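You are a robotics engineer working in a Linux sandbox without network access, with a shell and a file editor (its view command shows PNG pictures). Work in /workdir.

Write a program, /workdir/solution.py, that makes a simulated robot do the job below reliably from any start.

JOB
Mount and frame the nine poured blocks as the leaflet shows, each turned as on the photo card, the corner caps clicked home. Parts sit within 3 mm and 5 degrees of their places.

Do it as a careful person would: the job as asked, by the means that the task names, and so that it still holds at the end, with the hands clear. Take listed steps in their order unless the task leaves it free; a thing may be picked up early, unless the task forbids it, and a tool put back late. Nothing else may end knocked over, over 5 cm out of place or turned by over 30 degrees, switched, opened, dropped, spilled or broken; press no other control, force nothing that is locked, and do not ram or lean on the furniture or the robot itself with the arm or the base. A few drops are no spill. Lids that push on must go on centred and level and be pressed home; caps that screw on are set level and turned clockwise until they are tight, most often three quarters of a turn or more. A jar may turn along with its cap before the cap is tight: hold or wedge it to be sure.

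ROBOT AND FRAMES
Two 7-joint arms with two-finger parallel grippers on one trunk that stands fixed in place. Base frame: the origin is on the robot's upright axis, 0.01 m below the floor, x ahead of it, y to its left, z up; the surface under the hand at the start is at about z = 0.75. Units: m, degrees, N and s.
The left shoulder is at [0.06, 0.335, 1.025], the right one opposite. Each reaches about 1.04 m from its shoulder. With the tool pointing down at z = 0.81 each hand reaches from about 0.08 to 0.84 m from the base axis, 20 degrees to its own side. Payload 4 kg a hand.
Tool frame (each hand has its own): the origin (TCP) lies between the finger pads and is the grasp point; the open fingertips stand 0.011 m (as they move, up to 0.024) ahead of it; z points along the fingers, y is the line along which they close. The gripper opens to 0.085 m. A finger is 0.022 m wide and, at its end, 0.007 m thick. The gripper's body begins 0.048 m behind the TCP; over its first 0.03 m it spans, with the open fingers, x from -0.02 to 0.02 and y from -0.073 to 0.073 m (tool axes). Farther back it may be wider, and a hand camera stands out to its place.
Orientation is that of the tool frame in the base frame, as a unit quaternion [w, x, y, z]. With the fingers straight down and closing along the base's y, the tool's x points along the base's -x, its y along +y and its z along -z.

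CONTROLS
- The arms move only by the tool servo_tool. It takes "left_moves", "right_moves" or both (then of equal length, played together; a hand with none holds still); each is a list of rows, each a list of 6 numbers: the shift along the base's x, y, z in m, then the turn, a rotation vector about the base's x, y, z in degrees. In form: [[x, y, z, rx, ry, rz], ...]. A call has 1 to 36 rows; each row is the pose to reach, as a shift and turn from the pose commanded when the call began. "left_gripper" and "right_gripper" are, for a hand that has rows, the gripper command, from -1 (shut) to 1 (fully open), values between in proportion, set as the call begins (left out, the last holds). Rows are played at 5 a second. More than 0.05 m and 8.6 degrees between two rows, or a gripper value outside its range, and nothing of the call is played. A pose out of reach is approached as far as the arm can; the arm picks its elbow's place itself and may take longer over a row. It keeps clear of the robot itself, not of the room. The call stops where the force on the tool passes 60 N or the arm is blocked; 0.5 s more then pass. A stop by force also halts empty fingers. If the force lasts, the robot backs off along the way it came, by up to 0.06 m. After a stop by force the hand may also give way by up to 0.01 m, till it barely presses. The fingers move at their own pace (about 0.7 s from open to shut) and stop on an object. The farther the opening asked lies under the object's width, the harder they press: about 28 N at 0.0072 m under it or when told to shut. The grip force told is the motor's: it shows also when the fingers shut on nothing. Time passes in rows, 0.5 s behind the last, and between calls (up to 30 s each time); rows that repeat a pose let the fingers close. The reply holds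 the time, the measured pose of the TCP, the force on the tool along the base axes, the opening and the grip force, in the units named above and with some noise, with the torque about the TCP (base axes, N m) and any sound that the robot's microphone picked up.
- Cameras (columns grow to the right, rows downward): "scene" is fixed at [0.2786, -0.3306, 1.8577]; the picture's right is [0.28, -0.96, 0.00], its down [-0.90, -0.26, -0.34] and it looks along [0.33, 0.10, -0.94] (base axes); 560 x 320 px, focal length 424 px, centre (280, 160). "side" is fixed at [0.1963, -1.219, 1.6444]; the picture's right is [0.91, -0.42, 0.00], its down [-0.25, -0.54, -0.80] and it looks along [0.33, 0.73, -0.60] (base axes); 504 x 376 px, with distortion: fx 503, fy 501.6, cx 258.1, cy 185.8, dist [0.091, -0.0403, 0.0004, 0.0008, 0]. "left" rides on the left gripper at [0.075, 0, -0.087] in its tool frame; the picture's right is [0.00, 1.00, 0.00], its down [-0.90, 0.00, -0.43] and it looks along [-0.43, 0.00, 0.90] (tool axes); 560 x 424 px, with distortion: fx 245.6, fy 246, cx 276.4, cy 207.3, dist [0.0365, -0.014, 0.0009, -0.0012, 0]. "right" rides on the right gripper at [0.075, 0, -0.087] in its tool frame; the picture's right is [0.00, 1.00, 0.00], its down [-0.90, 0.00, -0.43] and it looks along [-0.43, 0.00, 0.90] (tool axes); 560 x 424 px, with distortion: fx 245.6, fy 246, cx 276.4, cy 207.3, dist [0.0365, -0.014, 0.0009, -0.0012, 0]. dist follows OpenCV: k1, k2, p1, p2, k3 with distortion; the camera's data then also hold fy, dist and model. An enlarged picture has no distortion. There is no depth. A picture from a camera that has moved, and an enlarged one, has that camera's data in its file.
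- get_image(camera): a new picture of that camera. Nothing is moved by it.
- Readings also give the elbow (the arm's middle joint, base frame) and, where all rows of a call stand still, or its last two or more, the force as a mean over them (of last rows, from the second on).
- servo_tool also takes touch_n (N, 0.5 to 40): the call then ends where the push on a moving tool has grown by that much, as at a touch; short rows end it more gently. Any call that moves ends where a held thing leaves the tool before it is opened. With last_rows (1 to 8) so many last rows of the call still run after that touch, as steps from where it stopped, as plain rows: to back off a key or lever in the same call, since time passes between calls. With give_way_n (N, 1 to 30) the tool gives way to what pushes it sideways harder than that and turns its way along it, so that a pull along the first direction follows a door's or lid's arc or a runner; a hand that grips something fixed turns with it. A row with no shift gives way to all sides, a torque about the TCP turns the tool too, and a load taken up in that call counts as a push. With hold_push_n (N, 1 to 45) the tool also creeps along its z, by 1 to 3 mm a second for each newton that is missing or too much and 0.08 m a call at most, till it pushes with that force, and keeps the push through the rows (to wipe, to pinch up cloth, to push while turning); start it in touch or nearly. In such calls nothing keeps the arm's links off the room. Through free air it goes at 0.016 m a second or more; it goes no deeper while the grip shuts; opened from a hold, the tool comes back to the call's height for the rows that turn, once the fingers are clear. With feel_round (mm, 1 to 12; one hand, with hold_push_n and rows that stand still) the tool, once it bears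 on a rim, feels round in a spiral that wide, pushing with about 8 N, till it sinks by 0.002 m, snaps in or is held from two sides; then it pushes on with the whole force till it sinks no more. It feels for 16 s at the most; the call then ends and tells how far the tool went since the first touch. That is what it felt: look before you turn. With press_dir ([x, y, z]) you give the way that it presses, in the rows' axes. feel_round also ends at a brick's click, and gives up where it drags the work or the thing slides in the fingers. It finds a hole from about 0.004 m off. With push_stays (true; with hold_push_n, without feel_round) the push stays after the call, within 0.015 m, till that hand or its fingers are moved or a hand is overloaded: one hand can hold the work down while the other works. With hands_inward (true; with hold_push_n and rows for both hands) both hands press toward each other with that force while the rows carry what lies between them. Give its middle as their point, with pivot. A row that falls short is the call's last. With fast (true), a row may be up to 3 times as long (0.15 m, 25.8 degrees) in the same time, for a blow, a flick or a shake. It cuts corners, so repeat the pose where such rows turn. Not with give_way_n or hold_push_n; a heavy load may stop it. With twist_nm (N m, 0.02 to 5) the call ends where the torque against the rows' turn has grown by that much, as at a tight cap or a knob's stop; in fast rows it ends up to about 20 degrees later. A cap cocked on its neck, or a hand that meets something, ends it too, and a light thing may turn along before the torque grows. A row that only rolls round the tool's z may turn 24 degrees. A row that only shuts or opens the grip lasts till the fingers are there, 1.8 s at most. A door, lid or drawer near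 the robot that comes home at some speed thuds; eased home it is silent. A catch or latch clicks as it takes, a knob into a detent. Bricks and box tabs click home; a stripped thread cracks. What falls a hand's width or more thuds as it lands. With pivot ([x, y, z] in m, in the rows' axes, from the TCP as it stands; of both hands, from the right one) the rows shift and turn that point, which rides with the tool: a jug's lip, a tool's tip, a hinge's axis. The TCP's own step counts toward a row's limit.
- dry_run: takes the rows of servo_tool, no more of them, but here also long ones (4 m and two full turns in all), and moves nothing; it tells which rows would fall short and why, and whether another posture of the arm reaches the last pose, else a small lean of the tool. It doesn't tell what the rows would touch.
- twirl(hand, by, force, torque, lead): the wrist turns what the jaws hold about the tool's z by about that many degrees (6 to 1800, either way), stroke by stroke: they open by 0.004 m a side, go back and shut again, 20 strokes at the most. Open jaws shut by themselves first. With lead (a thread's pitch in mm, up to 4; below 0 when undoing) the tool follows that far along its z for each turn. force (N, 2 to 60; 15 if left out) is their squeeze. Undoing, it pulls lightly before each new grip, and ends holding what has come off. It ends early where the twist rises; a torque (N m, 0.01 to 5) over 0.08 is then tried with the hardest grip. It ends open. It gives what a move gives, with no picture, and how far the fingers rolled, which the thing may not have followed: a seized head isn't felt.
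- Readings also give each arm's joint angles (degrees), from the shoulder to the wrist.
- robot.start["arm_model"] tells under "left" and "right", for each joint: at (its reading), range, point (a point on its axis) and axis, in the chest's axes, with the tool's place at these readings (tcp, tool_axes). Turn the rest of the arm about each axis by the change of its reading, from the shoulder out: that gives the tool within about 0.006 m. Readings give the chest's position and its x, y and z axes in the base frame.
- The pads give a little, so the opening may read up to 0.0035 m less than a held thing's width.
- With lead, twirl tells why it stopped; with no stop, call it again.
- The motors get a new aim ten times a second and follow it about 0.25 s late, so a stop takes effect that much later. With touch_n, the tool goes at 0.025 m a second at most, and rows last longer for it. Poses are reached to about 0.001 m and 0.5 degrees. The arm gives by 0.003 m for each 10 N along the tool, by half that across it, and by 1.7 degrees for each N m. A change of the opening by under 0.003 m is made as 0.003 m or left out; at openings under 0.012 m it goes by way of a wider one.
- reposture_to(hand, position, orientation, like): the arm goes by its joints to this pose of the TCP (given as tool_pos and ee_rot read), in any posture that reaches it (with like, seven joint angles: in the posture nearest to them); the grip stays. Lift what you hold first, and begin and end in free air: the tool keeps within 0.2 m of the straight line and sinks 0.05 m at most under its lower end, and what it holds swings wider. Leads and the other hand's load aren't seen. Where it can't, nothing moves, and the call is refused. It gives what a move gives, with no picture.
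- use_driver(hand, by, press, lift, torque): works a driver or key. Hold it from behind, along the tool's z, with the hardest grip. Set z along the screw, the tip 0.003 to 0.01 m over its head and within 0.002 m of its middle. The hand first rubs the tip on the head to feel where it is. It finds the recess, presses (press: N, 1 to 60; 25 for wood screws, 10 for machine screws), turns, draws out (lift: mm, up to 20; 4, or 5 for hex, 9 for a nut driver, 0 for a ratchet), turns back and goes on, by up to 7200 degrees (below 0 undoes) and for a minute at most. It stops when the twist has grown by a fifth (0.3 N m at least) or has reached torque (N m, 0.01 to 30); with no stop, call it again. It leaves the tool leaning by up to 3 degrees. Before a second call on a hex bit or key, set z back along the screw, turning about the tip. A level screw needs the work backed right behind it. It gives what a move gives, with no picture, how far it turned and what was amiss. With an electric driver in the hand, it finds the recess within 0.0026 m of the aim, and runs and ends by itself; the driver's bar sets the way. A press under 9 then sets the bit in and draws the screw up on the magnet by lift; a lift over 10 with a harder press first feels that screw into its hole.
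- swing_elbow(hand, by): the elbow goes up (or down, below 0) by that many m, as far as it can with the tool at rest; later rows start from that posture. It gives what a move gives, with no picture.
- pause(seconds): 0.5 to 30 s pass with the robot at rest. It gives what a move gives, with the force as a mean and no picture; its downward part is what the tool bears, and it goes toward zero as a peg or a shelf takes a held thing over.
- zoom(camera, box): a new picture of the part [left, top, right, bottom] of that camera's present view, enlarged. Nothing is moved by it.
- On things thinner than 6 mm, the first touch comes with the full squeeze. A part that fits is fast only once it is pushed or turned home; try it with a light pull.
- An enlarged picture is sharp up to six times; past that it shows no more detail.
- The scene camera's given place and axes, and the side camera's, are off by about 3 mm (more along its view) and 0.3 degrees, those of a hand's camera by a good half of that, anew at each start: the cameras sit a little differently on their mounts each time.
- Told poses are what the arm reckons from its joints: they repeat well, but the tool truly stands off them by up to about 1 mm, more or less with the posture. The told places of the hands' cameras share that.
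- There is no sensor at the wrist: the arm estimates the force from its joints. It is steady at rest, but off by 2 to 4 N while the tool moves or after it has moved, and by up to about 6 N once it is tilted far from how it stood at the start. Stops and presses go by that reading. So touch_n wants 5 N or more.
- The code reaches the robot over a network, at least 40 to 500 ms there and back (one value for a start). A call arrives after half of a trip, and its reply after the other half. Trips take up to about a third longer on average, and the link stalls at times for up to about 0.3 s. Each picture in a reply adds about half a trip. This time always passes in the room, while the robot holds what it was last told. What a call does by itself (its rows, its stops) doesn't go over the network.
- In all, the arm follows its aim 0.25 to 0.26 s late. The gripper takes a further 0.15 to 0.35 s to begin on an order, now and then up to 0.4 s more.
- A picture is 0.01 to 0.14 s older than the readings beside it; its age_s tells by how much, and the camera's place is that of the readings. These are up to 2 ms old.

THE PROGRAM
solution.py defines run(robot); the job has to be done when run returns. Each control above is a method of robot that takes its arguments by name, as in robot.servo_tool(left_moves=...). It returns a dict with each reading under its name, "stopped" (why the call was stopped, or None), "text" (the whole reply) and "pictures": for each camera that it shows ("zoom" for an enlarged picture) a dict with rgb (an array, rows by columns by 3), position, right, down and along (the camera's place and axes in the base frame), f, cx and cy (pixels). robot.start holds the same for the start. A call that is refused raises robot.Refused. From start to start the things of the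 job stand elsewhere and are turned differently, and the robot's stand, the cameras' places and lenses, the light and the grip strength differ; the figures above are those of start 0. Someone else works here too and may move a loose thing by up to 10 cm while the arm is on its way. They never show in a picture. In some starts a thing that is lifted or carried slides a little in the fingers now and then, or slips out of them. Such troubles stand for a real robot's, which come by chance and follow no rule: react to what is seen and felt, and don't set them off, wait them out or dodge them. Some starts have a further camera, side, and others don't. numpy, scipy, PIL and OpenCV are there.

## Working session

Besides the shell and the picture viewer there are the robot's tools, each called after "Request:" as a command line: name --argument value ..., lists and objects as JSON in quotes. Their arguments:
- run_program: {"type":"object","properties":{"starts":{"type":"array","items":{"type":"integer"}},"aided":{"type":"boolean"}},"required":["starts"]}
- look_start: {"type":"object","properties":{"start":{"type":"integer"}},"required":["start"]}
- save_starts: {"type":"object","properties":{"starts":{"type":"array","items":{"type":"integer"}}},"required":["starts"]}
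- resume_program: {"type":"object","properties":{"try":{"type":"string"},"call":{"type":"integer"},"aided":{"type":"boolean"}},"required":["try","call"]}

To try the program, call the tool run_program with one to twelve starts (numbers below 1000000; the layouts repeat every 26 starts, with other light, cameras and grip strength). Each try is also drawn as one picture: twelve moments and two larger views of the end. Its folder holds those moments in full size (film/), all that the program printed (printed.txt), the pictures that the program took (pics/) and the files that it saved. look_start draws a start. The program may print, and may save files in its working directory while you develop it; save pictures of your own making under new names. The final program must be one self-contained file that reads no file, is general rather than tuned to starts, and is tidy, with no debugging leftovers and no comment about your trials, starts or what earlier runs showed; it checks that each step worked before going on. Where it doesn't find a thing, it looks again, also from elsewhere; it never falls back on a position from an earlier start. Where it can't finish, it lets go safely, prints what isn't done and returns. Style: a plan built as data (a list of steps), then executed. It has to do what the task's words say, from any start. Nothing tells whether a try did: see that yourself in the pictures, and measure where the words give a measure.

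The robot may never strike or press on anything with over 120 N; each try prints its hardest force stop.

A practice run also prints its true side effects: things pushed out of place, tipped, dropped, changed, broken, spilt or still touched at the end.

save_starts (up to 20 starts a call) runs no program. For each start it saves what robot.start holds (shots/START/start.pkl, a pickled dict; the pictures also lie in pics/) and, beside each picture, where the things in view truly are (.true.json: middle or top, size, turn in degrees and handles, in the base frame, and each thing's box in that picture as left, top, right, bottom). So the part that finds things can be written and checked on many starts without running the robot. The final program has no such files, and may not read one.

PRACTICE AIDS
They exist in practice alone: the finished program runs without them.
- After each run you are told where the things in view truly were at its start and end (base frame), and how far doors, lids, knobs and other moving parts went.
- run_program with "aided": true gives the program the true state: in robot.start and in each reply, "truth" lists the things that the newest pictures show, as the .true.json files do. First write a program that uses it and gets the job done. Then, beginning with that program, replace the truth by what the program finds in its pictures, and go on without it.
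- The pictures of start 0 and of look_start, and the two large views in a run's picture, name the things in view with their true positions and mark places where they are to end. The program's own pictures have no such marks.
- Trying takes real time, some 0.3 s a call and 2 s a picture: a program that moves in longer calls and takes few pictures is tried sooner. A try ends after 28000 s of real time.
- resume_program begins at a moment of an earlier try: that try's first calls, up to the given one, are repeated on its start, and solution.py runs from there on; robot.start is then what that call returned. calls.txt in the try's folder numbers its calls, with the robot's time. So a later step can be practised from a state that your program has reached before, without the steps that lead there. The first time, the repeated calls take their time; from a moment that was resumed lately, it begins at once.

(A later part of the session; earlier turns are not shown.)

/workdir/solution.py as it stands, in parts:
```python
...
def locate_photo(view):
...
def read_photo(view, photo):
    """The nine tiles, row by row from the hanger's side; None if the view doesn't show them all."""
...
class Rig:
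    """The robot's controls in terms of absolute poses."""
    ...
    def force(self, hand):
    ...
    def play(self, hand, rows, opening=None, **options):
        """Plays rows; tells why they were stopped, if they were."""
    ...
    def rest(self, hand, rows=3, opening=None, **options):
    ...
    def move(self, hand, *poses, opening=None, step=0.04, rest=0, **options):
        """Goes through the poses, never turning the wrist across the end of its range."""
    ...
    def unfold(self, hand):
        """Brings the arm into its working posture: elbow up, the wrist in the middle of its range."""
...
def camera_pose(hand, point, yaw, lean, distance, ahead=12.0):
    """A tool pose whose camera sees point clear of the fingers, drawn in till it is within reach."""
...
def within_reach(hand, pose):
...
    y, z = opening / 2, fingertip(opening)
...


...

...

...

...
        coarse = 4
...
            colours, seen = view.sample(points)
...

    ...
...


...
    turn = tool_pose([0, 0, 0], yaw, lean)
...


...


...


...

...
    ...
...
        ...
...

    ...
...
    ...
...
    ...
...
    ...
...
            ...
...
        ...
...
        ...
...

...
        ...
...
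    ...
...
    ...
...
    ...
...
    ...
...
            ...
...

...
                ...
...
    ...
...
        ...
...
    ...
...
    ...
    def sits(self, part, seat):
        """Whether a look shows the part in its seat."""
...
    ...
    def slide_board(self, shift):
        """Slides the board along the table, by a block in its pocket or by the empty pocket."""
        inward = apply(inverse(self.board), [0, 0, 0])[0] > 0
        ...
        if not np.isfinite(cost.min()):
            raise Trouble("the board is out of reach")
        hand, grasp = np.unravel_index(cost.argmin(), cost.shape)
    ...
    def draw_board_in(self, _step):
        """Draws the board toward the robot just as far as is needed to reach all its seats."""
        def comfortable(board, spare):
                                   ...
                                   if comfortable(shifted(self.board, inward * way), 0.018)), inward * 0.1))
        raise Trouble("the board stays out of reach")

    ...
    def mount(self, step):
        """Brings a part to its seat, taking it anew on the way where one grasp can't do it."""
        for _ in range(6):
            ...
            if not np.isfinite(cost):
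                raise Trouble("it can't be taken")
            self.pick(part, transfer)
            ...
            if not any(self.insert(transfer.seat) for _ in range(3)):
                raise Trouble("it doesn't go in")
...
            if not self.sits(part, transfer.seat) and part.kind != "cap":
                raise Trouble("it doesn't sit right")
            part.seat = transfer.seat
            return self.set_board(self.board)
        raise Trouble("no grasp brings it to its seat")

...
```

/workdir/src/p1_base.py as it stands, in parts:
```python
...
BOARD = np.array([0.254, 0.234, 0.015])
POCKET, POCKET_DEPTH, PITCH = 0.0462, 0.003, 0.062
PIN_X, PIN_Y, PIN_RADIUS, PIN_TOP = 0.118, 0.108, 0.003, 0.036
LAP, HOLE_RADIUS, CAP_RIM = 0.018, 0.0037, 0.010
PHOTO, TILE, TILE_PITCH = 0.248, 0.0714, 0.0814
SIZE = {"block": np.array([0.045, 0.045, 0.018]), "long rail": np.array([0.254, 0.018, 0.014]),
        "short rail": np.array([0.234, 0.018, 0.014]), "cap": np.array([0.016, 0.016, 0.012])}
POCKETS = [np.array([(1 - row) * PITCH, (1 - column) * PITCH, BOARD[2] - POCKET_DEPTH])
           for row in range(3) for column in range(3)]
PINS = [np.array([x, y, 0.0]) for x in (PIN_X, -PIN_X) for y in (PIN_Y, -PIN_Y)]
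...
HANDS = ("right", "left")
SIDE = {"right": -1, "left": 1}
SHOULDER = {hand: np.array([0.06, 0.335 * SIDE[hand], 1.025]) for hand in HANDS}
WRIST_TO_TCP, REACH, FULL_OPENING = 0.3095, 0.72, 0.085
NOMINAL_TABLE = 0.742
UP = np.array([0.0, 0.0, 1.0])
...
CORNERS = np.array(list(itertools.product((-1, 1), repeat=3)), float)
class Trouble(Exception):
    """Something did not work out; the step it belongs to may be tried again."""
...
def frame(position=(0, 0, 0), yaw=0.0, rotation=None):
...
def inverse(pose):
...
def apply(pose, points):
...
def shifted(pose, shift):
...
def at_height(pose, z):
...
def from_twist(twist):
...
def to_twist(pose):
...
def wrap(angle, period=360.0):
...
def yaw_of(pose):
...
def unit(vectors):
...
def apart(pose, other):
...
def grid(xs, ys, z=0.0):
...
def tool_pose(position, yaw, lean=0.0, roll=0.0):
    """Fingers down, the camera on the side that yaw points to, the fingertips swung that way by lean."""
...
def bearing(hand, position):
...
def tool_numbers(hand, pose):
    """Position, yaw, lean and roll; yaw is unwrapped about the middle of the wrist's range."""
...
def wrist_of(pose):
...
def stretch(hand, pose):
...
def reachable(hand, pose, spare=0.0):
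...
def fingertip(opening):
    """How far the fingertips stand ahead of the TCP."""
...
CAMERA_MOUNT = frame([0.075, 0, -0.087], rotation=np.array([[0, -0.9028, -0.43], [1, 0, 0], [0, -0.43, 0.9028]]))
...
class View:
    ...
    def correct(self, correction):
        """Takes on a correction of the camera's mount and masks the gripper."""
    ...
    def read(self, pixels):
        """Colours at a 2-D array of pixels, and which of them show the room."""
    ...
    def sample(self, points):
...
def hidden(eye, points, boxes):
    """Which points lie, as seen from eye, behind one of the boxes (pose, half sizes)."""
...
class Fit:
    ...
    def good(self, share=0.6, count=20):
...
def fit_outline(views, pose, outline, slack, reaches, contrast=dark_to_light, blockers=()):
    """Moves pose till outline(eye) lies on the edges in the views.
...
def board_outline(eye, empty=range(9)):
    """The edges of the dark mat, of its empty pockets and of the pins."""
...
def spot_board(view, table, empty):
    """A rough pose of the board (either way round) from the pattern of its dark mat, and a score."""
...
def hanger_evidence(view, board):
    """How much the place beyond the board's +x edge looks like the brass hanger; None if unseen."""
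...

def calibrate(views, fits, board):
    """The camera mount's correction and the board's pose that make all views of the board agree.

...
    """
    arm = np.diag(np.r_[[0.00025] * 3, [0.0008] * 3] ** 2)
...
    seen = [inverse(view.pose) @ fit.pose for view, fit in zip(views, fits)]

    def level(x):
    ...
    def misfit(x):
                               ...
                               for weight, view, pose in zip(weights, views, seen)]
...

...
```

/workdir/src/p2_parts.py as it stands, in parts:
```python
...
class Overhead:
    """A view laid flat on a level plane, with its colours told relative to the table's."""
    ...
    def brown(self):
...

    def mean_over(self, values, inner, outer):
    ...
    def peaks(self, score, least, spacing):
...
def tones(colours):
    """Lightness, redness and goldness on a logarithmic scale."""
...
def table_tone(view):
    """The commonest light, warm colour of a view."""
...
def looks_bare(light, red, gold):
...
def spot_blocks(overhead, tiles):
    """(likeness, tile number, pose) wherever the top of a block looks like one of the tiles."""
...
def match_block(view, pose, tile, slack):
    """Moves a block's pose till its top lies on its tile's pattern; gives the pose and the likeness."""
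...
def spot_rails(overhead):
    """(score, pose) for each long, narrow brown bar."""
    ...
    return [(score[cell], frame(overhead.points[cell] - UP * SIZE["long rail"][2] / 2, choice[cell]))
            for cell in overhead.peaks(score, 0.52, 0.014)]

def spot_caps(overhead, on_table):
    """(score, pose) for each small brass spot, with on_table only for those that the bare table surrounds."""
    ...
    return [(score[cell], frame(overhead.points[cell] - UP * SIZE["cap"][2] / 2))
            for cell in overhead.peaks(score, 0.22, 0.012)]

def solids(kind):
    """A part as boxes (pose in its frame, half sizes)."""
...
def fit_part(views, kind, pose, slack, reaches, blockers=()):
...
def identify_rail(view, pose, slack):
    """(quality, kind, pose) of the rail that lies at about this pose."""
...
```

View /tmp/m.png

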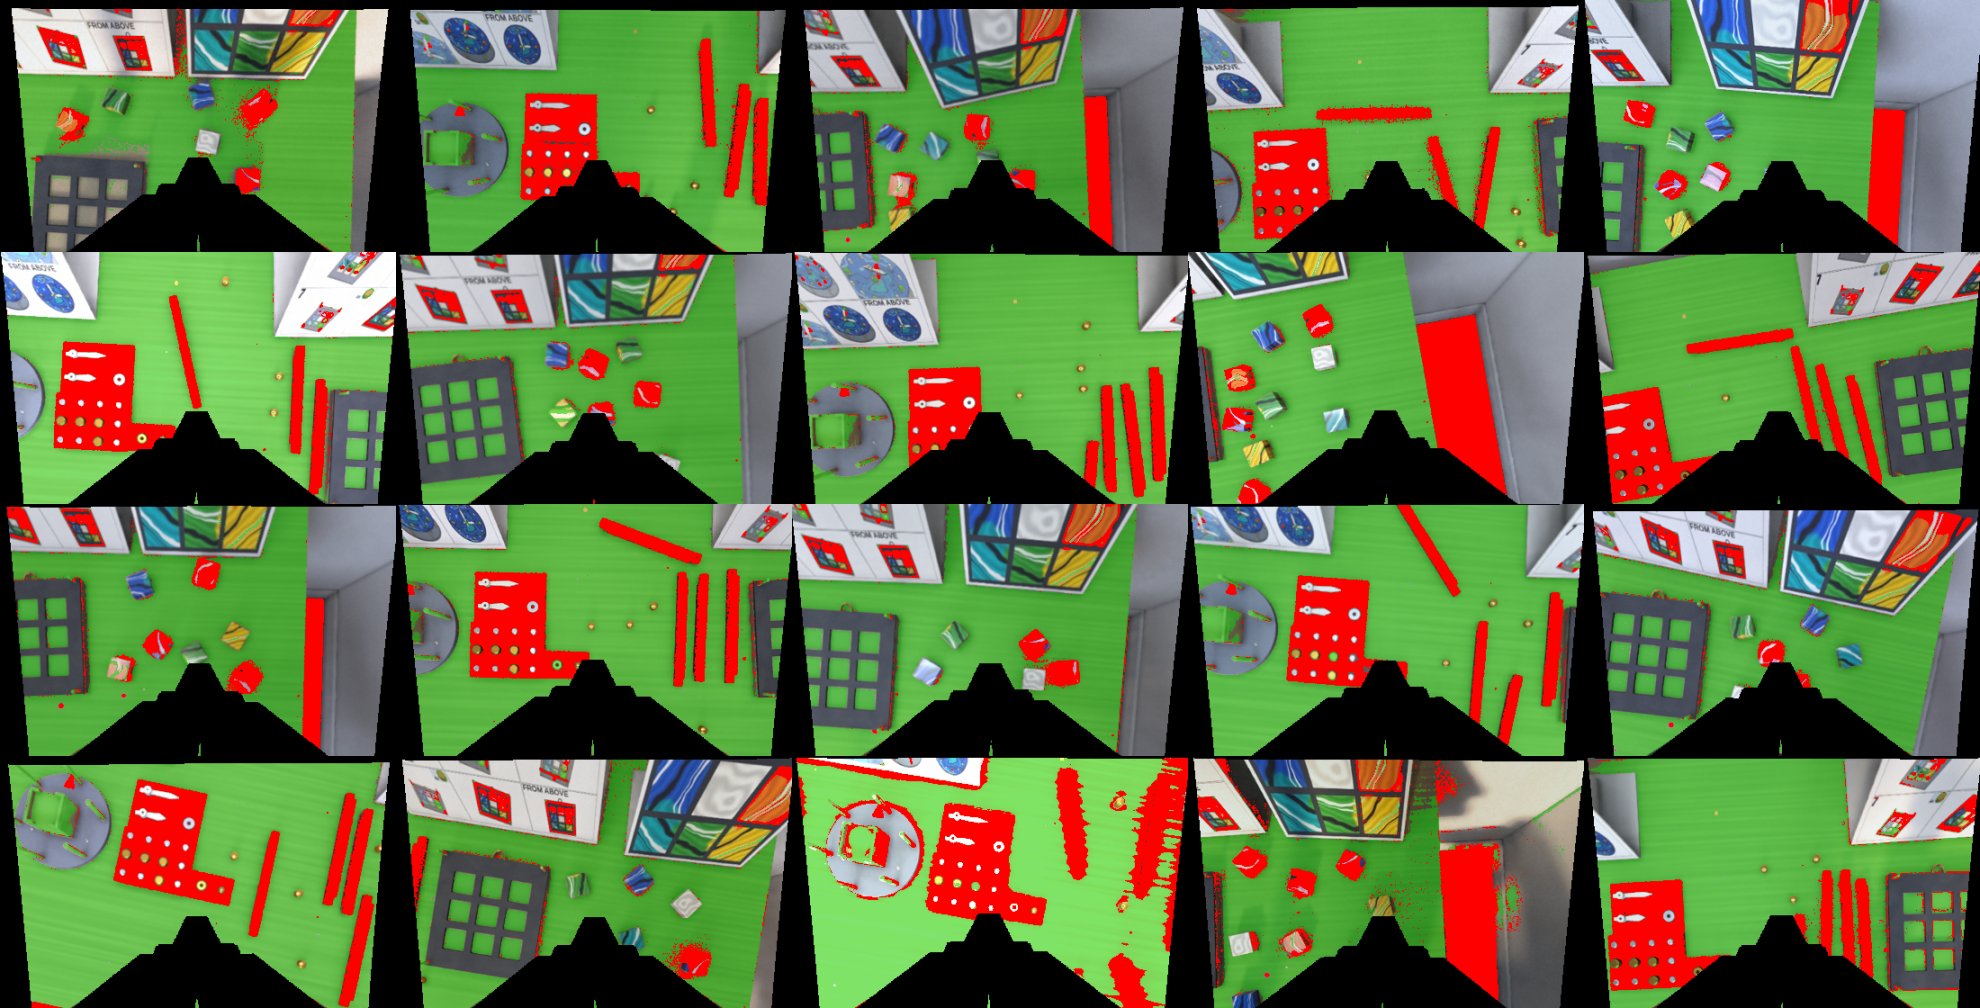

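```bash
cd /workdir; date; ls src; python3 - <<'E'
s=open('src/p2_parts.py').read()
s=s.replace('''        return (3 * self.red - 2 * self.gold > 0.08) & (self.red > -0.02) & (self.light < -0.1) & self.seen
''','''        tinted = (3 * self.red - 2 * self.gold > 0.08) & (self.red > -0.02) & self.seen
        return tinted * np.clip((-self.light - 0.1) / 0.3, 0, 1)
''')
s=s.replace("overhead.peaks(score, 0.13, 0.012)","overhead.peaks(score, 0.22, 0.012)")
s=s.replace("overhead.peaks(score, 0.45, 0.014)","overhead.peaks(score, 0.52, 0.014)")
open('src/p2_parts.py','w').write(s)
s=open('src/p1_base.py').read()
s=s.replace('''def calibrate(views, fits, board):
    """The camera mount's correction and the board's pose that make all views of the board agree."""
    weights = []
    for view, fit in zip(views, fits):
        arm = np.diag(np.r_[[0.00025] * 3, [0.0008] * 3] ** 2)
        spread = np.linalg.inv(fit.information + np.eye(6)) + arm
        weights.append(np.linalg.cholesky(np.linalg.inv(spread)).T)
''','''def calibrate(views, fits, board):
    """The camera mount's correction and the board's pose that make all views of the board agree.

    The board's height is known from touching it.
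    """
    arm = np.diag(np.r_[[0.00025] * 3, [0.0008] * 3] ** 2)
    weights = [np.linalg.cholesky(np.linalg.inv(np.linalg.inv(fit.information + np.eye(6)) + arm)).T for fit in fits]
''').replace("+ [x[:3] / 0.002, x[3:6] / 0.004])","+ [x[:3] / 0.002, x[3:6] / 0.004, x[8:9] / 0.0003])")
open('src/p1_base.py','w').write(s)
E
cat > src/p4_plan.py <<'E'
# ---------------------------------------------------------------- room to move

@dataclass(eq=False)
class Part:
    kind: str
    pose: np.ndarray
    tile: int = None
    quality: float = 0.0
    seat: np.ndarray = None     # its pose on the board, once it is mounted

    def corners(self, margin=0.0, pose=None):
        half = SIZE[self.kind] / 2
        return apply(self.pose if pose is None else pose, CORNERS * (half + margin) + UP * half)

    def boxes(self, margin=0.0):
        return [(self.pose @ pose, half + margin) for pose, half in solids(self.kind)]


def underside(size, margin=0.0, spacing=0.005):
    xs, ys = (np.linspace(-half, half, int(2 * half / spacing) + 2) for half in size[:2] / 2 + margin)
    return grid(xs, ys).reshape(-1, 3)


def hand_points(opening):
    """Points all over the outside of the gripper, its camera and the wrist, in the tool frame."""
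    def slab(xs, ys, zs):
        return np.array(list(itertools.product(xs, ys, zs)))
    y, z = opening / 2, fingertip(opening)
    half = [slab(np.linspace(-0.011, 0.011, 5), (y, y + 0.007 + 0.2 * back), [z - back])
            for back in (0, 0.005, 0.01, 0.016, 0.024, 0.034)]
    half += [slab((-0.0135, 0, 0.0135), (y, y + 0.012, y + 0.025), [z - 0.04]),
             slab((-0.02, 0.02), (y, y + 0.018, y + 0.035), [z - 0.05]),
             slab((-0.02, 0.02), (0.03, 0.073), (-0.065, -0.1)),
             slab((-0.045, 0.045), (0, 0.04), (-0.08, -0.14, -0.22)),
             slab((0.06, 0.1), (0, 0.025), (-0.08, -0.12))]
    return np.vstack(half + [points * [1, -1, 1] for points in half])


class Terrain:
    """Heights above the table, on a grid."""

    CELL, ORIGIN, SHAPE = 0.001, np.array([0.1, -0.95]), (1150, 1900)

    def __init__(self, heights):
        self.heights = heights

    @classmethod
    def from_views(cls, views, table, loose, back):
        """What is neither bare table nor within a loose outline; at the back it rises like a leaning card."""
        coarse = 4
        points = grid(*(cls.ORIGIN[k] + np.arange(coarse / 2, cls.SHAPE[k], coarse) * cls.CELL for k in (0, 1)), table)
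        bare = np.zeros(points.shape[:2], np.uint8)
        for view in views:
            colours, seen = view.sample(points)
            bare |= ndimage.binary_opening(seen & looks_bare(*np.moveaxis(tones(colours) - table_tone(view), -1, 0)))
        for corners in loose:
            cv2.fillConvexPoly(bare, cv2.convexHull(cls.cells(corners)[:, ::-1] // coarse), 1)
        labels, _ = ndimage.label(bare)
        taken = ndimage.binary_opening(labels != np.bincount(labels[labels > 0]).argmax(), np.ones((6, 6)))
        labels, _ = ndimage.label(taken & (points[..., 0] > back))
        standing = np.isin(labels, labels[-1][labels[-1] > 0])
        depth = np.zeros(bare.shape, np.float32)
        for row in range(1, len(depth)):
            depth[row] = (depth[row - 1] + coarse * cls.CELL) * standing[row]
        heights = np.maximum(0.03 * taken, ndimage.maximum_filter(np.minimum(2 * depth + 0.02 * standing, 0.32), 5))
        return cls(cv2.resize(np.float32(heights), cls.SHAPE[::-1], interpolation=cv2.INTER_NEAREST))

    @classmethod
    def cells(cls, points):
        return np.clip(np.round((points[..., :2] - cls.ORIGIN) / cls.CELL), 0, np.array(cls.SHAPE) - 1).astype(np.int32)

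    def with_boxes(self, boxes, table):
        heights = np.zeros_like(self.heights)
        for corners in sorted((apply(pose, CORNERS * half) for pose, half in boxes), key=lambda c: c[:, 2].max()):
            cv2.fillConvexPoly(heights, cv2.convexHull(self.cells(corners)[:, ::-1]), corners[:, 2].max() - table)
        return Terrain(np.maximum(heights, self.heights))

    def widened(self, margin):
        width = 2 * round(margin / self.CELL) + 1
        shape = cv2.MORPH_ELLIPSE if width < 20 else cv2.MORPH_RECT
        return Terrain(cv2.dilate(self.heights, cv2.getStructuringElement(shape, (width, width))))

    def under(self, points):
        cells = self.cells(points)
        return self.heights[cells[..., 0], cells[..., 1]]

    def clearance(self, poses, points, table):
        """For each pose, the least height of its points over whatever stands on the table."""
        world = points @ np.swapaxes(poses[..., :3, :3], -1, -2) + poses[..., None, :3, 3]
        below = self.under(world)
        return np.where(below > 0, world[..., 2] - table - below, 1.0).min(-1)


# ---------------------------------------------------------------- grasps

LEANS = range(0, 50, 5)
TURNS = {"block": 90, "long rail": 180, "short rail": 180, "cap": 15}
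FINGER_GAP = {"block": 0.0055, "long rail": 0.0025, "short rail": 0.0025, "cap": 0.002}


def finger_pose(point, yaw, lean, opening):
    """The tool pose that puts the middle of the fingertips' lowest edge at point."""
    turn = tool_pose([0, 0, 0], yaw, lean)
    return shifted(turn, point - apply(turn, [-0.011 if lean >= 0 else 0.011, 0, fingertip(opening)]))


def grasp_pose(kind, turn, lean):
    """The tool's pose in the part's frame, with the pads' patch of contact centred on the part."""
    length, width, height = SIZE[kind]
    pose = finger_pose(UP * FINGER_GAP[kind], 0, lean, width)
    pad = apply(pose, grid(np.linspace(-0.011, 0.011, 23), fingertip(width) - np.linspace(0, 0.03, 31))[..., [0, 2, 1]])
    along = -pad[pad[..., 2] < (CAP_RIM if kind == "cap" else height), 0].mean()
    if "rail" in kind:      # forward of its middle, so that the camera sees the hole at its end
        camera = pose @ CAMERA_MOUNT
        limit = camera[:3, :3] @ [0, -0.75, 1]
        along = max(along, length / 2 - camera[0, 3] + (camera[2, 3] - height) * limit[0] / limit[2] - 0.004)
    return frame(yaw=turn) @ shifted(pose, [along, 0, 0])


GRASPS = {kind: np.array([grasp_pose(kind, turn, lean) for turn in range(0, 360, step) for lean in LEANS])
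          for kind, step in TURNS.items()}


def strain(hand, poses, spare=0.002):
    """How awkward tool poses are for an arm; infinite where they are out of its reach."""
    lean = np.degrees(np.arccos(np.clip(-poses[..., 2, 2], -1, 1)))
    twist = abs(wrap(yaw_of(poses) - bearing(hand, wrist_of(poses))))
    cost = (lean / 35) ** 2 + (twist / 140) ** 4 + (np.maximum(stretch(hand, poses) - 0.67, 0) / 0.05) ** 2
    return np.where(reachable(hand, poses, spare), cost, np.inf)


def strains(kind, poses, spare=0.002):
    """The strain of each grasp on a part at each of the poses: (poses, hands, grasps)."""
    tools = np.asarray(poses)[:, None] @ GRASPS[kind]
    return np.stack([strain(hand, tools, spare) for hand in HANDS], axis=1)


def seatings(kind, seat):
    """The poses on the board that count as this seat."""
    return [seat @ frame(yaw=turn) for turn in range(0, 360, 360 if kind == "block" else TURNS[kind])]


@dataclass
class Transfer:
    hand: str
    grasp: np.ndarray
    opening: float
    seat: np.ndarray = None     # where it goes on the board, or else
    stop: np.ndarray = None     # where it is set down to be taken anew


E
cat > src/p5_bench.py <<'E'
# ---------------------------------------------------------------- what is where

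LYING = [0.008, 0.008, 0.0006, 0.2, 0.2, 10]
TUMBLED = [0.008, 0.008, 0.012, 12, 12, 10]


class Bench:
    """Knows the things on the table, looks for them, and moves the hands about above them."""

    def __init__(self, robot):
        self.rig = Rig(robot)
        self.table = NOMINAL_TABLE
        self.level = dict.fromkeys(HANDS, NOMINAL_TABLE)    # the table's height as each arm reckons it
        self.board = self.photo = self.tiles = None
        self.parts = []
        self.fixtures = Terrain(np.zeros(Terrain.SHAPE, np.float32))
        self.hand = HANDS[0]                                # the hand at work; the other one is parked
        self.held = self.in_hand = None

    # -- state

    def tool(self):
        return self.rig.pose(self.hand)

    def set_board(self, pose):
        self.board = frame(pose[:3, 3], yaw_of(pose))
        for part in self.parts:
            if part.seat is not None:
                part.pose = self.board @ part.seat

    def loose(self, kind=None, tile=None):
        return [part for part in self.parts
                if part.seat is None and part is not self.held and kind in (None, part.kind) and tile in (None, part.tile)]

    def empty_pockets(self):
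        return sorted(set(range(9)) - {part.tile for part in self.parts if part.seat is not None})

    def blockers(self, but=None):
        if self.held is not None:
            self.held.pose = self.tool() @ self.in_hand
        return [box for part in self.parts if part is not but for box in part.boxes(0.0012)]

    def terrain(self, but=None):
        boxes = [box for part in self.parts if part not in (but, self.held) for box in part.boxes()]
        if self.board is not None:
            boxes.append((self.board @ frame(UP * BOARD / 2), BOARD / 2))
            boxes.append((self.board @ frame([BOARD[0] / 2 + 0.01, 0, 0.004]), np.array([0.014, 0.016, 0.004])))
            boxes += [(self.board @ frame(pin + UP * PIN_TOP / 2), np.array([PIN_RADIUS, PIN_RADIUS, PIN_TOP / 2]))
                      for pin in PINS]
        return self.fixtures.with_boxes(boxes, self.table)

    # -- getting about

    def travel(self, goal, opening=None):
        """Up, across and down to goal, high enough for the hand and its load to clear everything."""
        hand, start = self.hand, self.tool()
        points = hand_points(max(self.rig.opening(hand), opening or 0))
        if self.held is not None:
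            points = np.vstack([points, apply(self.in_hand, underside(SIZE[self.held.kind]))])
        terrain = self.terrain().widened(0.008)
        lowest = self.table + 0.012 + max(pose[2, 3] - apply(pose, points)[:, 2].min() for pose in (start, goal))
        ways = sorted(itertools.product(np.arange(0, 0.36, 0.006), (0, 0.06, 0.12, 0.2)), key=lambda w: w[0] + 0.7 * w[1])
        for rise, back in ways:
            ends = [at_height(pose, max(pose[2, 3], lowest + rise)) for pose in (start, goal)]
            way = [ends[0]] + [within_reach(hand, shifted(pose, [-back, 0, 0])) for pose in ends if back] + [ends[1]]
            numbers = [tool_numbers(hand, pose) for pose in way]
            steps = np.vstack([np.linspace(a, b, 50) for a, b in zip(numbers, numbers[1:])])
            if terrain.clearance(np.array([tool_pose(s[:3], *s[3:]) for s in steps]), points, self.table).min() > 0.009:
                break
        else:
            raise Trouble("there is no free way for the hand")
        stopped = way[0][2, 3] - start[2, 3] > 0.002 and self.rig.move(hand, way[0], step=0.015)
        stopped = stopped or self.rig.move(hand, *way[1:], way[-1], goal, opening=opening, rest=3,
                                           step=0.04 if self.held is None else 0.025)
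        self.check_grip()
        if stopped:
            raise Trouble(f"the arm was stopped on its way: {stopped}")

    def check_grip(self):
        if self.held is not None and self.rig.opening(self.hand) < SIZE[self.held.kind][1] - 0.006:
            self.held.pose = self.tool() @ self.in_hand
            self.held.quality, self.held = 0.0, None
            raise Trouble("it slipped out of the fingers")

    def park(self):
        self.travel(tool_pose([0.33, 0.56 * SIDE[self.hand], 1.06], 20 * SIDE[self.hand]))

    def use(self, hand):
        if hand != self.hand:
            self.park()
            self.hand = hand

    def nearer_hand(self, point):
        """The hand at work, unless the other one is much better placed for point."""
        return min(HANDS, key=lambda hand: max(np.linalg.norm((point - SHOULDER[hand])[:2]), 0.78) - 0.02 * (hand == self.hand))

    def look_at(self, point, distance, turn=0.0, lean=25.0, opening=0.0):
        """Takes the camera to where it sees point, staying clear of whatever stands on the table."""
        pose = camera_pose(self.hand, point, bearing(self.hand, point) + turn, lean, distance)
        terrain = self.terrain().widened(0.02)
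        for _ in range(20):
            if terrain.clearance(pose, hand_points(FULL_OPENING), self.table) > 0.03:
                break
            pose = within_reach(self.hand, shifted(pose, [-0.02, 0, 0.005]))
        self.travel(pose, opening if self.held is None else None)

    # -- the board and the card

    def fit_board(self, views, pose, slack, reaches):
        empty = self.empty_pockets()
        return fit_outline(views, pose, lambda eye: board_outline(eye, empty), slack, reaches, blockers=self.blockers())

    def find_board(self):
        """Finds the board from high up, then from straight above, and tells its hanger's side."""
        places = [np.array([x, y, self.table]) for x, y in ((0.62, -0.08), (0.62, 0.15), (0.5, -0.3), (0.45, 0.0))]
        for place in ([] if self.board is None else [self.board[:3, 3]]) + places:
            self.look_at(place, 0.43, -bearing(self.hand, place) / 2)
            score, rough = spot_board(self.rig.view(self.hand), self.table, self.empty_pockets())
            if score < 0.3:
                continue
            self.look_at(rough[:3, 3], 0.38, -bearing(self.hand, rough[:3, 3]) - 80 * SIDE[self.hand], 20)
            view, options = self.rig.view(self.hand), []
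            rough = spot_board(view, self.table, self.empty_pockets())[1]
            for turn in (0, 90, 180, 270):
                self.set_board(rough @ frame(yaw=turn))
                fit = self.fit_board([view], self.board, [0.01, 0.01, 0.015, 0.2, 0.2, 3], (0.008, 0.006, 0.004, 0.002))
                hanger = hanger_evidence(view, fit.pose) or 0.0
                if fit.good(0.6, 60) and hanger > 0.1:
                    options.append((fit.share + hanger, turn, fit.pose))
            if options:
                return self.set_board(max(options)[2])
        raise Trouble("the backing board isn't to be seen")

    def find_card(self):
        """Reads the photo card's tiles."""
        for hand, y, turn in (("right", -0.3, 0), ("right", -0.45, 0), ("right", -0.15, -15), ("right", 0, 0),
                              ("left", 0.15, 0), ("left", 0.4, 0)):
            self.use(hand)
            self.travel(tool_pose([0.6, self.board[1, 3] + y, 1.12], turn, 48), FULL_OPENING)
            self.photo = locate_photo(self.rig.view(hand))
            if self.photo is not None:
                self.tiles = read_photo(self.rig.view(hand, apply(self.photo, CORNERS * [0.14, 0.14, 0])), self.photo)
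                if self.tiles is not None:
                    return
        raise Trouble("the photo card isn't to be seen")

    def calibrate_hand(self, hand):
        """Feels the board's height and learns from several views of it how the hand's camera sits."""
        self.use(hand)
        spots = apply(self.board, [[x, y, BOARD[2]] for x in (-0.106, 0.106) for y in (-0.04, 0.04)])
        poses = np.array([finger_pose(spot, yaw_of(self.board) + turn, lean, 0.0)
                          for spot in spots for turn in (90, -90) for lean in LEANS])
        pose = poses[strain(hand, poses).argmin()]
        self.travel(shifted(pose, UP * 0.03), 0.0)
        self.rig.move(hand, shifted(pose, UP * 0.012), step=0.005, touch_n=8)
        if not self.rig.move(hand, shifted(pose, -UP * 0.012), step=0.001, touch_n=6):
            raise Trouble("the board can't be felt")
        self.rig.rest(hand)
        tips = apply(self.tool(), [[x, 0, fingertip(0.0)] for x in (-0.011, 0.011)])
        board = at_height(self.board, tips[:, 2].min() - BOARD[2])
        if abs(board[2, 3] - self.board[2, 3]) > 0.01:
            raise Trouble("the board isn't as high as it looks")
        views, fits = [], []
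        for turn, lean, distance in ((0, 10, 0.19), (-75, 20, 0.22), (0, 42, 0.22), (0, 22, 0.32), (75, 20, 0.22)):
            self.look_at(board[:3, 3], distance, turn, lean)
            view = self.rig.view(hand)
            fit = self.fit_board([view], board, [0.01] * 3 + [2] * 3, (0.007, 0.004, 0.002, 0.001))
            if fit.good(0.7, 100):
                views.append(view)
                fits.append(fit)
        if len(views) < 4:
            raise Trouble("the board isn't where it was")
        self.rig.correction[hand], board = calibrate(views, fits, board)
        for view in views:
            view.correct(self.rig.correction[hand])
            if apart(self.fit_board([view], board, LYING, (0.007, 0.002)).pose, board) > 0.0012:
                raise Trouble("the views of the board don't agree")
        self.table = self.level[hand] = board[2, 3]
        self.set_board(board)

    # -- the loose parts

    def recognise(self, view, kinds, near=None):
        """The loose parts of these kinds that a view shows lying flat on the table."""
        area = {} if near is None else {"centre": near, "radius": 0.26}
        table, found = self.level[self.hand], []
        if "block" in kinds:
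            tiles = {number: self.tiles[number] for number in self.empty_pockets()}
            for _, tile, pose in spot_blocks(Overhead(view, table + SIZE["block"][2], **area), tiles)[:30] if tiles else []:
                pose, likeness = match_block(view, pose, tiles[tile], LYING)
                if likeness > 0.8 and fit_part([view], "block", pose, LYING, (0.002,)).share > 0.45:
                    found.append(Part("block", pose, tile, likeness))
        overhead = Overhead(view, table + 0.0065, **area)
        if any("rail" in kind for kind in kinds):
            for _, pose in spot_rails(overhead)[:12]:
                quality, kind, pose = identify_rail(view, at_height(pose, table), LYING)
                if quality > 0.6:
                    found.append(Part(kind, pose, None, quality))
        if "cap" in kinds:
            for score, pose in spot_caps(overhead, True)[:12]:
                fit = fit_part([view], "cap", at_height(pose, table), LYING, (0.004, 0.002))
                if score > 0.3 and fit.good(0.7):
                    found.append(Part("cap", fit.pose, None, min(2 * score, 0.8) * fit.share))
        card = [(self.photo, np.array([0.17, 0.14, 0.002]))]
        return [part for part in found if not self.over_board(part.pose)
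                and not hidden(view.eye, part.pose[None, :3, 3], card)[0]]

    def over_board(self, pose, margin=0.0):
        return (abs(apply(inverse(self.board), pose[:3, 3])[:2]) < BOARD[:2] / 2 + margin).all()

    def take_stock(self, sightings):
        """Updates the list of loose parts; fresh sightings go before what was known."""
        known = self.loose()
        kept = [part for part in self.parts if part not in known]
        fresh = []
        for part in sorted(sightings, key=lambda part: -part.quality) + sorted(known, key=lambda part: -part.quality):
            alike = [other for other in kept + fresh if (other.kind, other.tile) == (part.kind, part.tile)]
            crowded = any((abs(apply(inverse(other.pose), part.pose[:3, 3])[:2]) < SIZE[other.kind][:2] / 2 + 0.005).all()
                          for other in fresh)
            if len(alike) < {"block": 1, "cap": 4}.get(part.kind, 2) and not crowded:
                fresh.append(part)
        self.parts = kept + fresh

    def survey(self, shift=0.0):
        """Looks over the whole table with both hands."""
        views, sightings = [], []
        for hand in sorted(HANDS, key=lambda hand: hand != self.hand):
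            self.use(hand)
            for x, y, lean in ((0.62, 0.43, 32), (0.62, 0.13, 32), (0.45, 0.13, 22), (0.45, 0.43, 22)):
                self.travel(within_reach(hand, tool_pose([x - shift, (y - shift) * SIDE[hand], 1.03], 0, lean)), 0.0)
                views.append(self.rig.view(hand))
                sightings += self.recognise(views[-1], SIZE)
        for part in self.loose():
            part.quality = 0.0
        self.take_stock(sightings)
        outlines = [part.corners(0.012) for part in self.parts] + [apply(self.board, CORNERS * (BOARD / 2 + 0.02))]
        self.fixtures = Terrain.from_views(views, self.table, outlines, apply(self.photo, [-PHOTO / 2, 0, 0])[0] - 0.12)

    def measure(self, view, part, pose, slack):
        """A close fit of a part that is expected at about this pose."""
        reaches = (0.005, 0.003, 0.0015, 0.0008)
        if part.kind == "block":
            pose, likeness = match_block(view, pose, self.tiles[part.tile], slack)
            if likeness < 0.75:
                return Fit(pose)
            reaches = reaches[2:]
        return fit_part([view], part.kind, pose, slack, reaches, self.blockers(part))

    def seek(self, kind, tile):
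        """Looks round the place where a missing part was last, and then all over the table."""
        def have():
            return any(part.quality for part in self.loose(kind, tile))

        for lost in self.loose(kind, tile):
            point = at_height(lost.pose, self.table)[:3, 3]
            self.use(self.nearer_hand(point))
            for distance, turn in ((0.33, 0), (0.28, 60), (0.4, -40)):
                self.look_at(point, distance, turn)
                self.take_stock(self.recognise(self.rig.view(self.hand), SIZE, point))
                if have():
                    return
        for shift in (0.05, -0.05, 0.1):
            self.survey(shift)
            if have():
                return
        raise Trouble("it isn't to be seen")


E
cat > src/p6_job.py <<'E'
# ---------------------------------------------------------------- handling

ENTRY = {"block": POCKET_DEPTH, "long rail": PIN_TOP - BOARD[2], "short rail": PIN_TOP - BOARD[2] - 0.007,
         "cap": PIN_TOP - BOARD[2] - 0.014}     # how far above its seat a part begins to engage


class Job(Bench):
    """The actions that the plan's steps name."""

    # -- choosing how

    def grasp_costs(self, part, poses, openings):
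        """The cost of each grasp (poses, hands, grasps), and the widest opening that has room (poses, grasps)."""
        terrain = self.terrain(part)
        tight, roomy = terrain.widened(0.001), terrain.widened(0.004)
        tools = np.asarray(poses)[:, None] @ GRASPS[part.kind]
        penalty, widest = np.full(tools.shape[:2], np.inf), np.zeros(tools.shape[:2])
        for rank, opening in enumerate(openings):
            points = hand_points(opening)
            cost = np.where(tight.clearance(tools, points, self.table) < 0.0003, np.inf,
                            0.3 * rank + 1.0 * (roomy.clearance(tools, points, self.table) < 0.0003))
            widest[cost < penalty] = opening
            penalty = np.minimum(penalty, cost)
        return strains(part.kind, poses) + penalty[:, None], widest

    def stops(self, part):
        """Poses on free stretches of the table where a part may be set down."""
        taken = self.terrain(part).widened(0.028)
        tall = Terrain(np.float32(self.fixtures.heights > 0.04)).widened(0.12)
        yaws = range(0, TURNS[part.kind], 15)
        spots = grid(np.arange(0.3, 0.8, 0.025), np.arange(-0.6, 0.6, 0.025), self.table).reshape(-1, 3)
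        poses = np.array([frame(spot, yaw) for spot in spots for yaw in yaws])
        footprint = underside(SIZE[part.kind], spacing=0.03)
        return poses[(taken.clearance(poses, footprint, self.table) > 0) & (tall.clearance(poses, footprint, self.table) > 0)]

    def route(self, part, seat):
        """(cost, first transfer) of the easiest way to bring a part to its seat, with up to two stops."""
        width = SIZE[part.kind][1]
        seats = seatings(part.kind, seat)
        (first,), (openings,) = self.grasp_costs(part, [part.pose], width + np.array([0.016, 0.01, 0.005]))
        last, _ = self.grasp_costs(part, [at_height(self.board, self.table) @ s for s in seats], [width + 0.005])
        total, stops = first + last, []
        if total.min() > 4:
            stops = self.stops(part)
        if len(stops):
            between = strains(part.kind, stops, 0.012)
            detour = sum(np.linalg.norm((stops - end)[:, :2, 3], axis=1) for end in (part.pose, self.board @ seat))
            onward = np.full(len(stops), np.inf)
            for _ in range(2):
                finish = np.minimum(last.min(0), (between + onward[:, None, None]).min(0))
                onward = (between + finish).min((1, 2)) + 3 + 2 * detour
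            total = np.concatenate([total, first + between + onward[:, None, None]])
        total[:, 1 - HANDS.index(self.hand)] += 0.1
        end, hand, grasp = np.unravel_index(total.argmin(), total.shape)
        target = {"seat": seats[end]} if end < len(seats) else {"stop": stops[end - len(seats)]}
        return total.min(), Transfer(HANDS[hand], GRASPS[part.kind][grasp], openings[grasp], **target)

    # -- taking and leaving

    def confirm(self, part):
        """Measures a lying part from where the hand is; it must be where it was thought to be."""
        fit = self.measure(self.rig.view(self.hand, part.corners(0.012)), part, part.pose, LYING)
        print("   confirm", round(fit.share, 2), fit.count, (to_twist(inverse(part.pose) @ fit.pose) * 1000).round(1))  #D
        if not fit.good(0.55):
            part.quality = 0.0
            raise Trouble("it isn't where it was")
        part.pose = fit.pose

    def pick(self, part, transfer):
        self.use(transfer.hand)
        hand, width = self.hand, SIZE[part.kind][1]
        if part.pose[2, 3] < self.table + 0.006:
            part.pose = at_height(part.pose, self.level[hand])
        self.travel(shifted(part.pose @ transfer.grasp, UP * 0.045), transfer.opening)
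        self.confirm(part)
        target = part.pose @ transfer.grasp
        stopped = self.rig.move(hand, shifted(target, UP * 0.022), step=0.01)
        stopped = stopped or self.rig.move(hand, shifted(target, UP * 0.003), step=0.004, rest=1, touch_n=10)
        if stopped or self.rig.move(hand, target, step=0.002, touch_n=10):
            raise Trouble("the fingers met something")
        self.rig.rest(hand, 7, width - 0.009)
        if not -0.0045 < self.rig.opening(hand) - width < 0.002:
            raise Trouble("the fingers didn't close on it")
        error = inverse(self.tool()) @ target
        self.held = part
        self.in_hand = from_twist(to_twist(error) * [1, 0, 1, 0, 1, 0]) @ inverse(transfer.grasp)
        print("   grip", self.rig.opening(hand), self.rig.reply[hand + "_grip_force"], (to_twist(error) * 1000).round(1))  #D

    def measure_held(self):
        """Measures how the part sits in the fingers; tells how far that is from what was assumed."""
        part = self.held
        view = self.rig.view(self.hand, part.corners(0.008, self.tool() @ self.in_hand))
        assumed = view.tool @ self.in_hand
        closing = abs(self.in_hand[1, :3]) > 0.7
        firm = self.measure(view, part, assumed, np.r_[0.001, 0.001, 0.0003, 0.3, 0.3, 0.5])
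        slid = self.measure(view, part, assumed, np.r_[np.where(closing, 0.001, 0.004), np.where(closing, 8, 1)])
        change = np.linalg.norm(part.corners(pose=slid.pose) - part.corners(pose=assumed), axis=1).max()
        fit = slid if slid.share > firm.share + 0.12 or (change > 0.002 and part.kind != "cap") else firm
        print("   held", [(round(f.share, 2), f.count, (to_twist(inverse(assumed) @ f.pose) * 1000).round(1).tolist()) for f in (firm, slid)], fit is slid)  #D
        if not fit.good(0.5, 12):
            raise Trouble("it can't be made out in the fingers")
        self.in_hand = inverse(view.tool) @ fit.pose
        return np.linalg.norm(part.corners(pose=fit.pose) - part.corners(pose=assumed), axis=1).max()

    def release(self):
        part, hand = self.held, self.hand
        part.pose, self.held = self.tool() @ self.in_hand, None
        self.rig.rest(hand, 6, SIZE[part.kind][1] + 0.005)
        self.rig.move(hand, shifted(self.tool(), UP * 0.04), step=0.008, rest=2)

    def set_down(self, pose):
        """Sets the held part down on the table."""
        part, pose = self.held, at_height(pose, self.level[self.hand])
        self.travel(shifted(pose @ inverse(self.in_hand), UP * 0.02))
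        try:
            self.measure_held()
        except Trouble:
            part.quality = 0.0
        self.rig.move(self.hand, shifted(pose @ inverse(self.in_hand), UP * 0.01), step=0.004, touch_n=10)
        self.rig.move(self.hand, shifted(self.tool(), -UP * 0.016), step=0.001, touch_n=6)
        self.check_grip()
        self.release()
        part.pose = frame(np.r_[part.pose[:2, 3], pose[2, 3]], yaw_of(part.pose))

    def let_go(self):
        """Leaves the hand empty and above the things."""
        if self.held is not None:
            stops = self.stops(self.held)
            stops = np.concatenate([stops @ frame(yaw=turn) for turn in range(0, 360, max(TURNS[self.held.kind], 45))])
            tools = stops @ inverse(self.in_hand)
            cost = strain(self.hand, tools) + 8 * np.linalg.norm((tools - self.tool())[:, :2, 3], axis=1)
            if np.isfinite(cost).any():
                return self.set_down(stops[cost.argmin()])
            self.rig.move(self.hand, at_height(self.tool(), self.table), step=0.003, touch_n=6)
            self.held.quality = 0.0
            self.release()
        elif self.tool()[2, 3] < self.table + 0.075:
            self.rig.rest(self.hand, 5, self.rig.opening(self.hand) + 0.006)
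            self.rig.move(self.hand, at_height(self.tool(), self.table + 0.085), step=0.01)

    # -- fitting

    def sight_board(self, near):
        """Measures the board from where the hand is, most closely round a point on it."""
        views = [self.rig.view(self.hand), self.rig.view(self.hand, apply(self.board, near + CORNERS * [0.035, 0.035, 0.01]))]
        fit = self.fit_board(views, self.board, [0.004, 0.004, 0.0005, 0.02, 0.02, 2], (0.005, 0.003, 0.0015, 0.0008))
        print("   board", round(fit.share, 2), fit.count, (to_twist(inverse(self.board) @ fit.pose) * 1000).round(1))  #D
        if fit.good(0.55, 30):
            self.set_board(fit.pose)
        return fit.good(0.55, 30)

    def hover(self, seat):
        """Holds the part short of its seat, where the camera sees both, and measures them."""
        part = self.held
        for _ in range(3):
            self.set_board(at_height(self.board, self.level[self.hand]))
            target = self.board @ seat @ inverse(self.in_hand)
            ahead = frame(yaw=yaw_of(target))[:3, 0]
            back = 0.03 + 0.0008 * tool_numbers(self.hand, target)[4]
            height = (0.042 if part.kind == "block" else 0.052) - seat[2, 3]
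            self.travel(within_reach(self.hand, shifted(target, UP * height - back * ahead)))
            focus = (self.board @ seat)[:3, 3] + ahead * (SIZE[part.kind][0] - SIZE[part.kind][1]) / 2
            if self.sight_board(apply(inverse(self.board), focus)):
                return self.measure_held()
            self.find_board()
        raise Trouble("the board can't be made out")

    def align(self, goal, low):
        """Lowers the held part to just over its goal, correcting on the way what the arm falls short by."""
        part, height = self.held, low + 0.006
        for _ in range(9):
            if self.rig.move(self.hand, shifted(goal, UP * height) @ inverse(self.in_hand), step=0.004, rest=3, touch_n=10):
                self.check_grip()
                raise Trouble("it met something on the way down")
            error = (part.corners(pose=self.tool() @ self.in_hand) - part.corners(pose=goal))[::2, :2]
            print("      align", round(height * 1000, 1), (error.mean(0) * 1000).round(2), round(abs(error).max() * 1000, 2))  #D
            if height < low + 0.002 and np.linalg.norm(error, axis=1).max() < (0.0005 if "rail" in part.kind else 0.0003):
                return
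            height = low + (height - low) * 0.5

    def insert(self, seat):
        """Puts the held part into its seat; tells whether it went in."""
        part, hand = self.held, self.hand
        self.hover(seat)
        goal = self.board @ seat
        target = goal @ inverse(self.in_hand)
        room = self.terrain().clearance(target, hand_points(SIZE[part.kind][1] + 0.004), self.table)
        if not reachable(hand, target, -0.006) or room < -0.001:
            raise Trouble("it sits badly in the fingers")
        self.rig.move(hand, at_height(target, max(self.tool()[2, 3], target[2, 3] + 0.024)), step=0.012)
        for _ in range(3):
            self.align(goal, ENTRY[part.kind] + 0.0015)
            if self.measure_held() < 0.0006:
                break
        stopped = None
        if "rail" in part.kind:
            stopped = self.rig.move(hand, shifted(self.tool(), -UP * 0.008), step=0.001, rest=2, touch_n=7)
            self.check_grip()
            if self.measure_held() > 0.0025 or stopped:
                self.rig.move(hand, shifted(self.tool(), UP * 0.02), step=0.004)
                return False
        above = (self.tool() @ self.in_hand)[2, 3] - goal[2, 3]
        stopped = self.rig.move(hand, shifted(self.tool(), -UP * (above + 0.003)), step=0.001, rest=1, touch_n=7)
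        self.check_grip()
        above = (self.tool() @ self.in_hand)[2, 3] - goal[2, 3]
        print("   down", round(above * 1000, 1), bool(stopped), self.rig.force(hand))  #D
        if part.kind == "cap":
            if above < ENTRY["cap"] - 0.0015:
                self.press()
                self.rig.view(hand, part.corners(0.02, goal))  #D
                return True
        elif above < 0.0016:
            return True
        self.rig.move(hand, shifted(self.tool(), UP * (ENTRY[part.kind] + 0.01)), step=0.004)
        return False

    def press(self):
        """Presses straight down, harder and harder, till there is a click; tells whether there was one."""
        for _ in range(20):
            self.rig.play(self.hand, [[0, 0, -0.0005, 0, 0, 0], [0, 0, -0.001, 0, 0, 0]])
            print("      press", self.tool()[:3, 3], self.rig.force(self.hand), {k: v for k, v in self.rig.reply.items() if not k.startswith(("left", "right", "chest", "t", "pic"))})  #D
            if "click" in self.rig.reply["text"] or self.rig.force(self.hand)[2] > 48:
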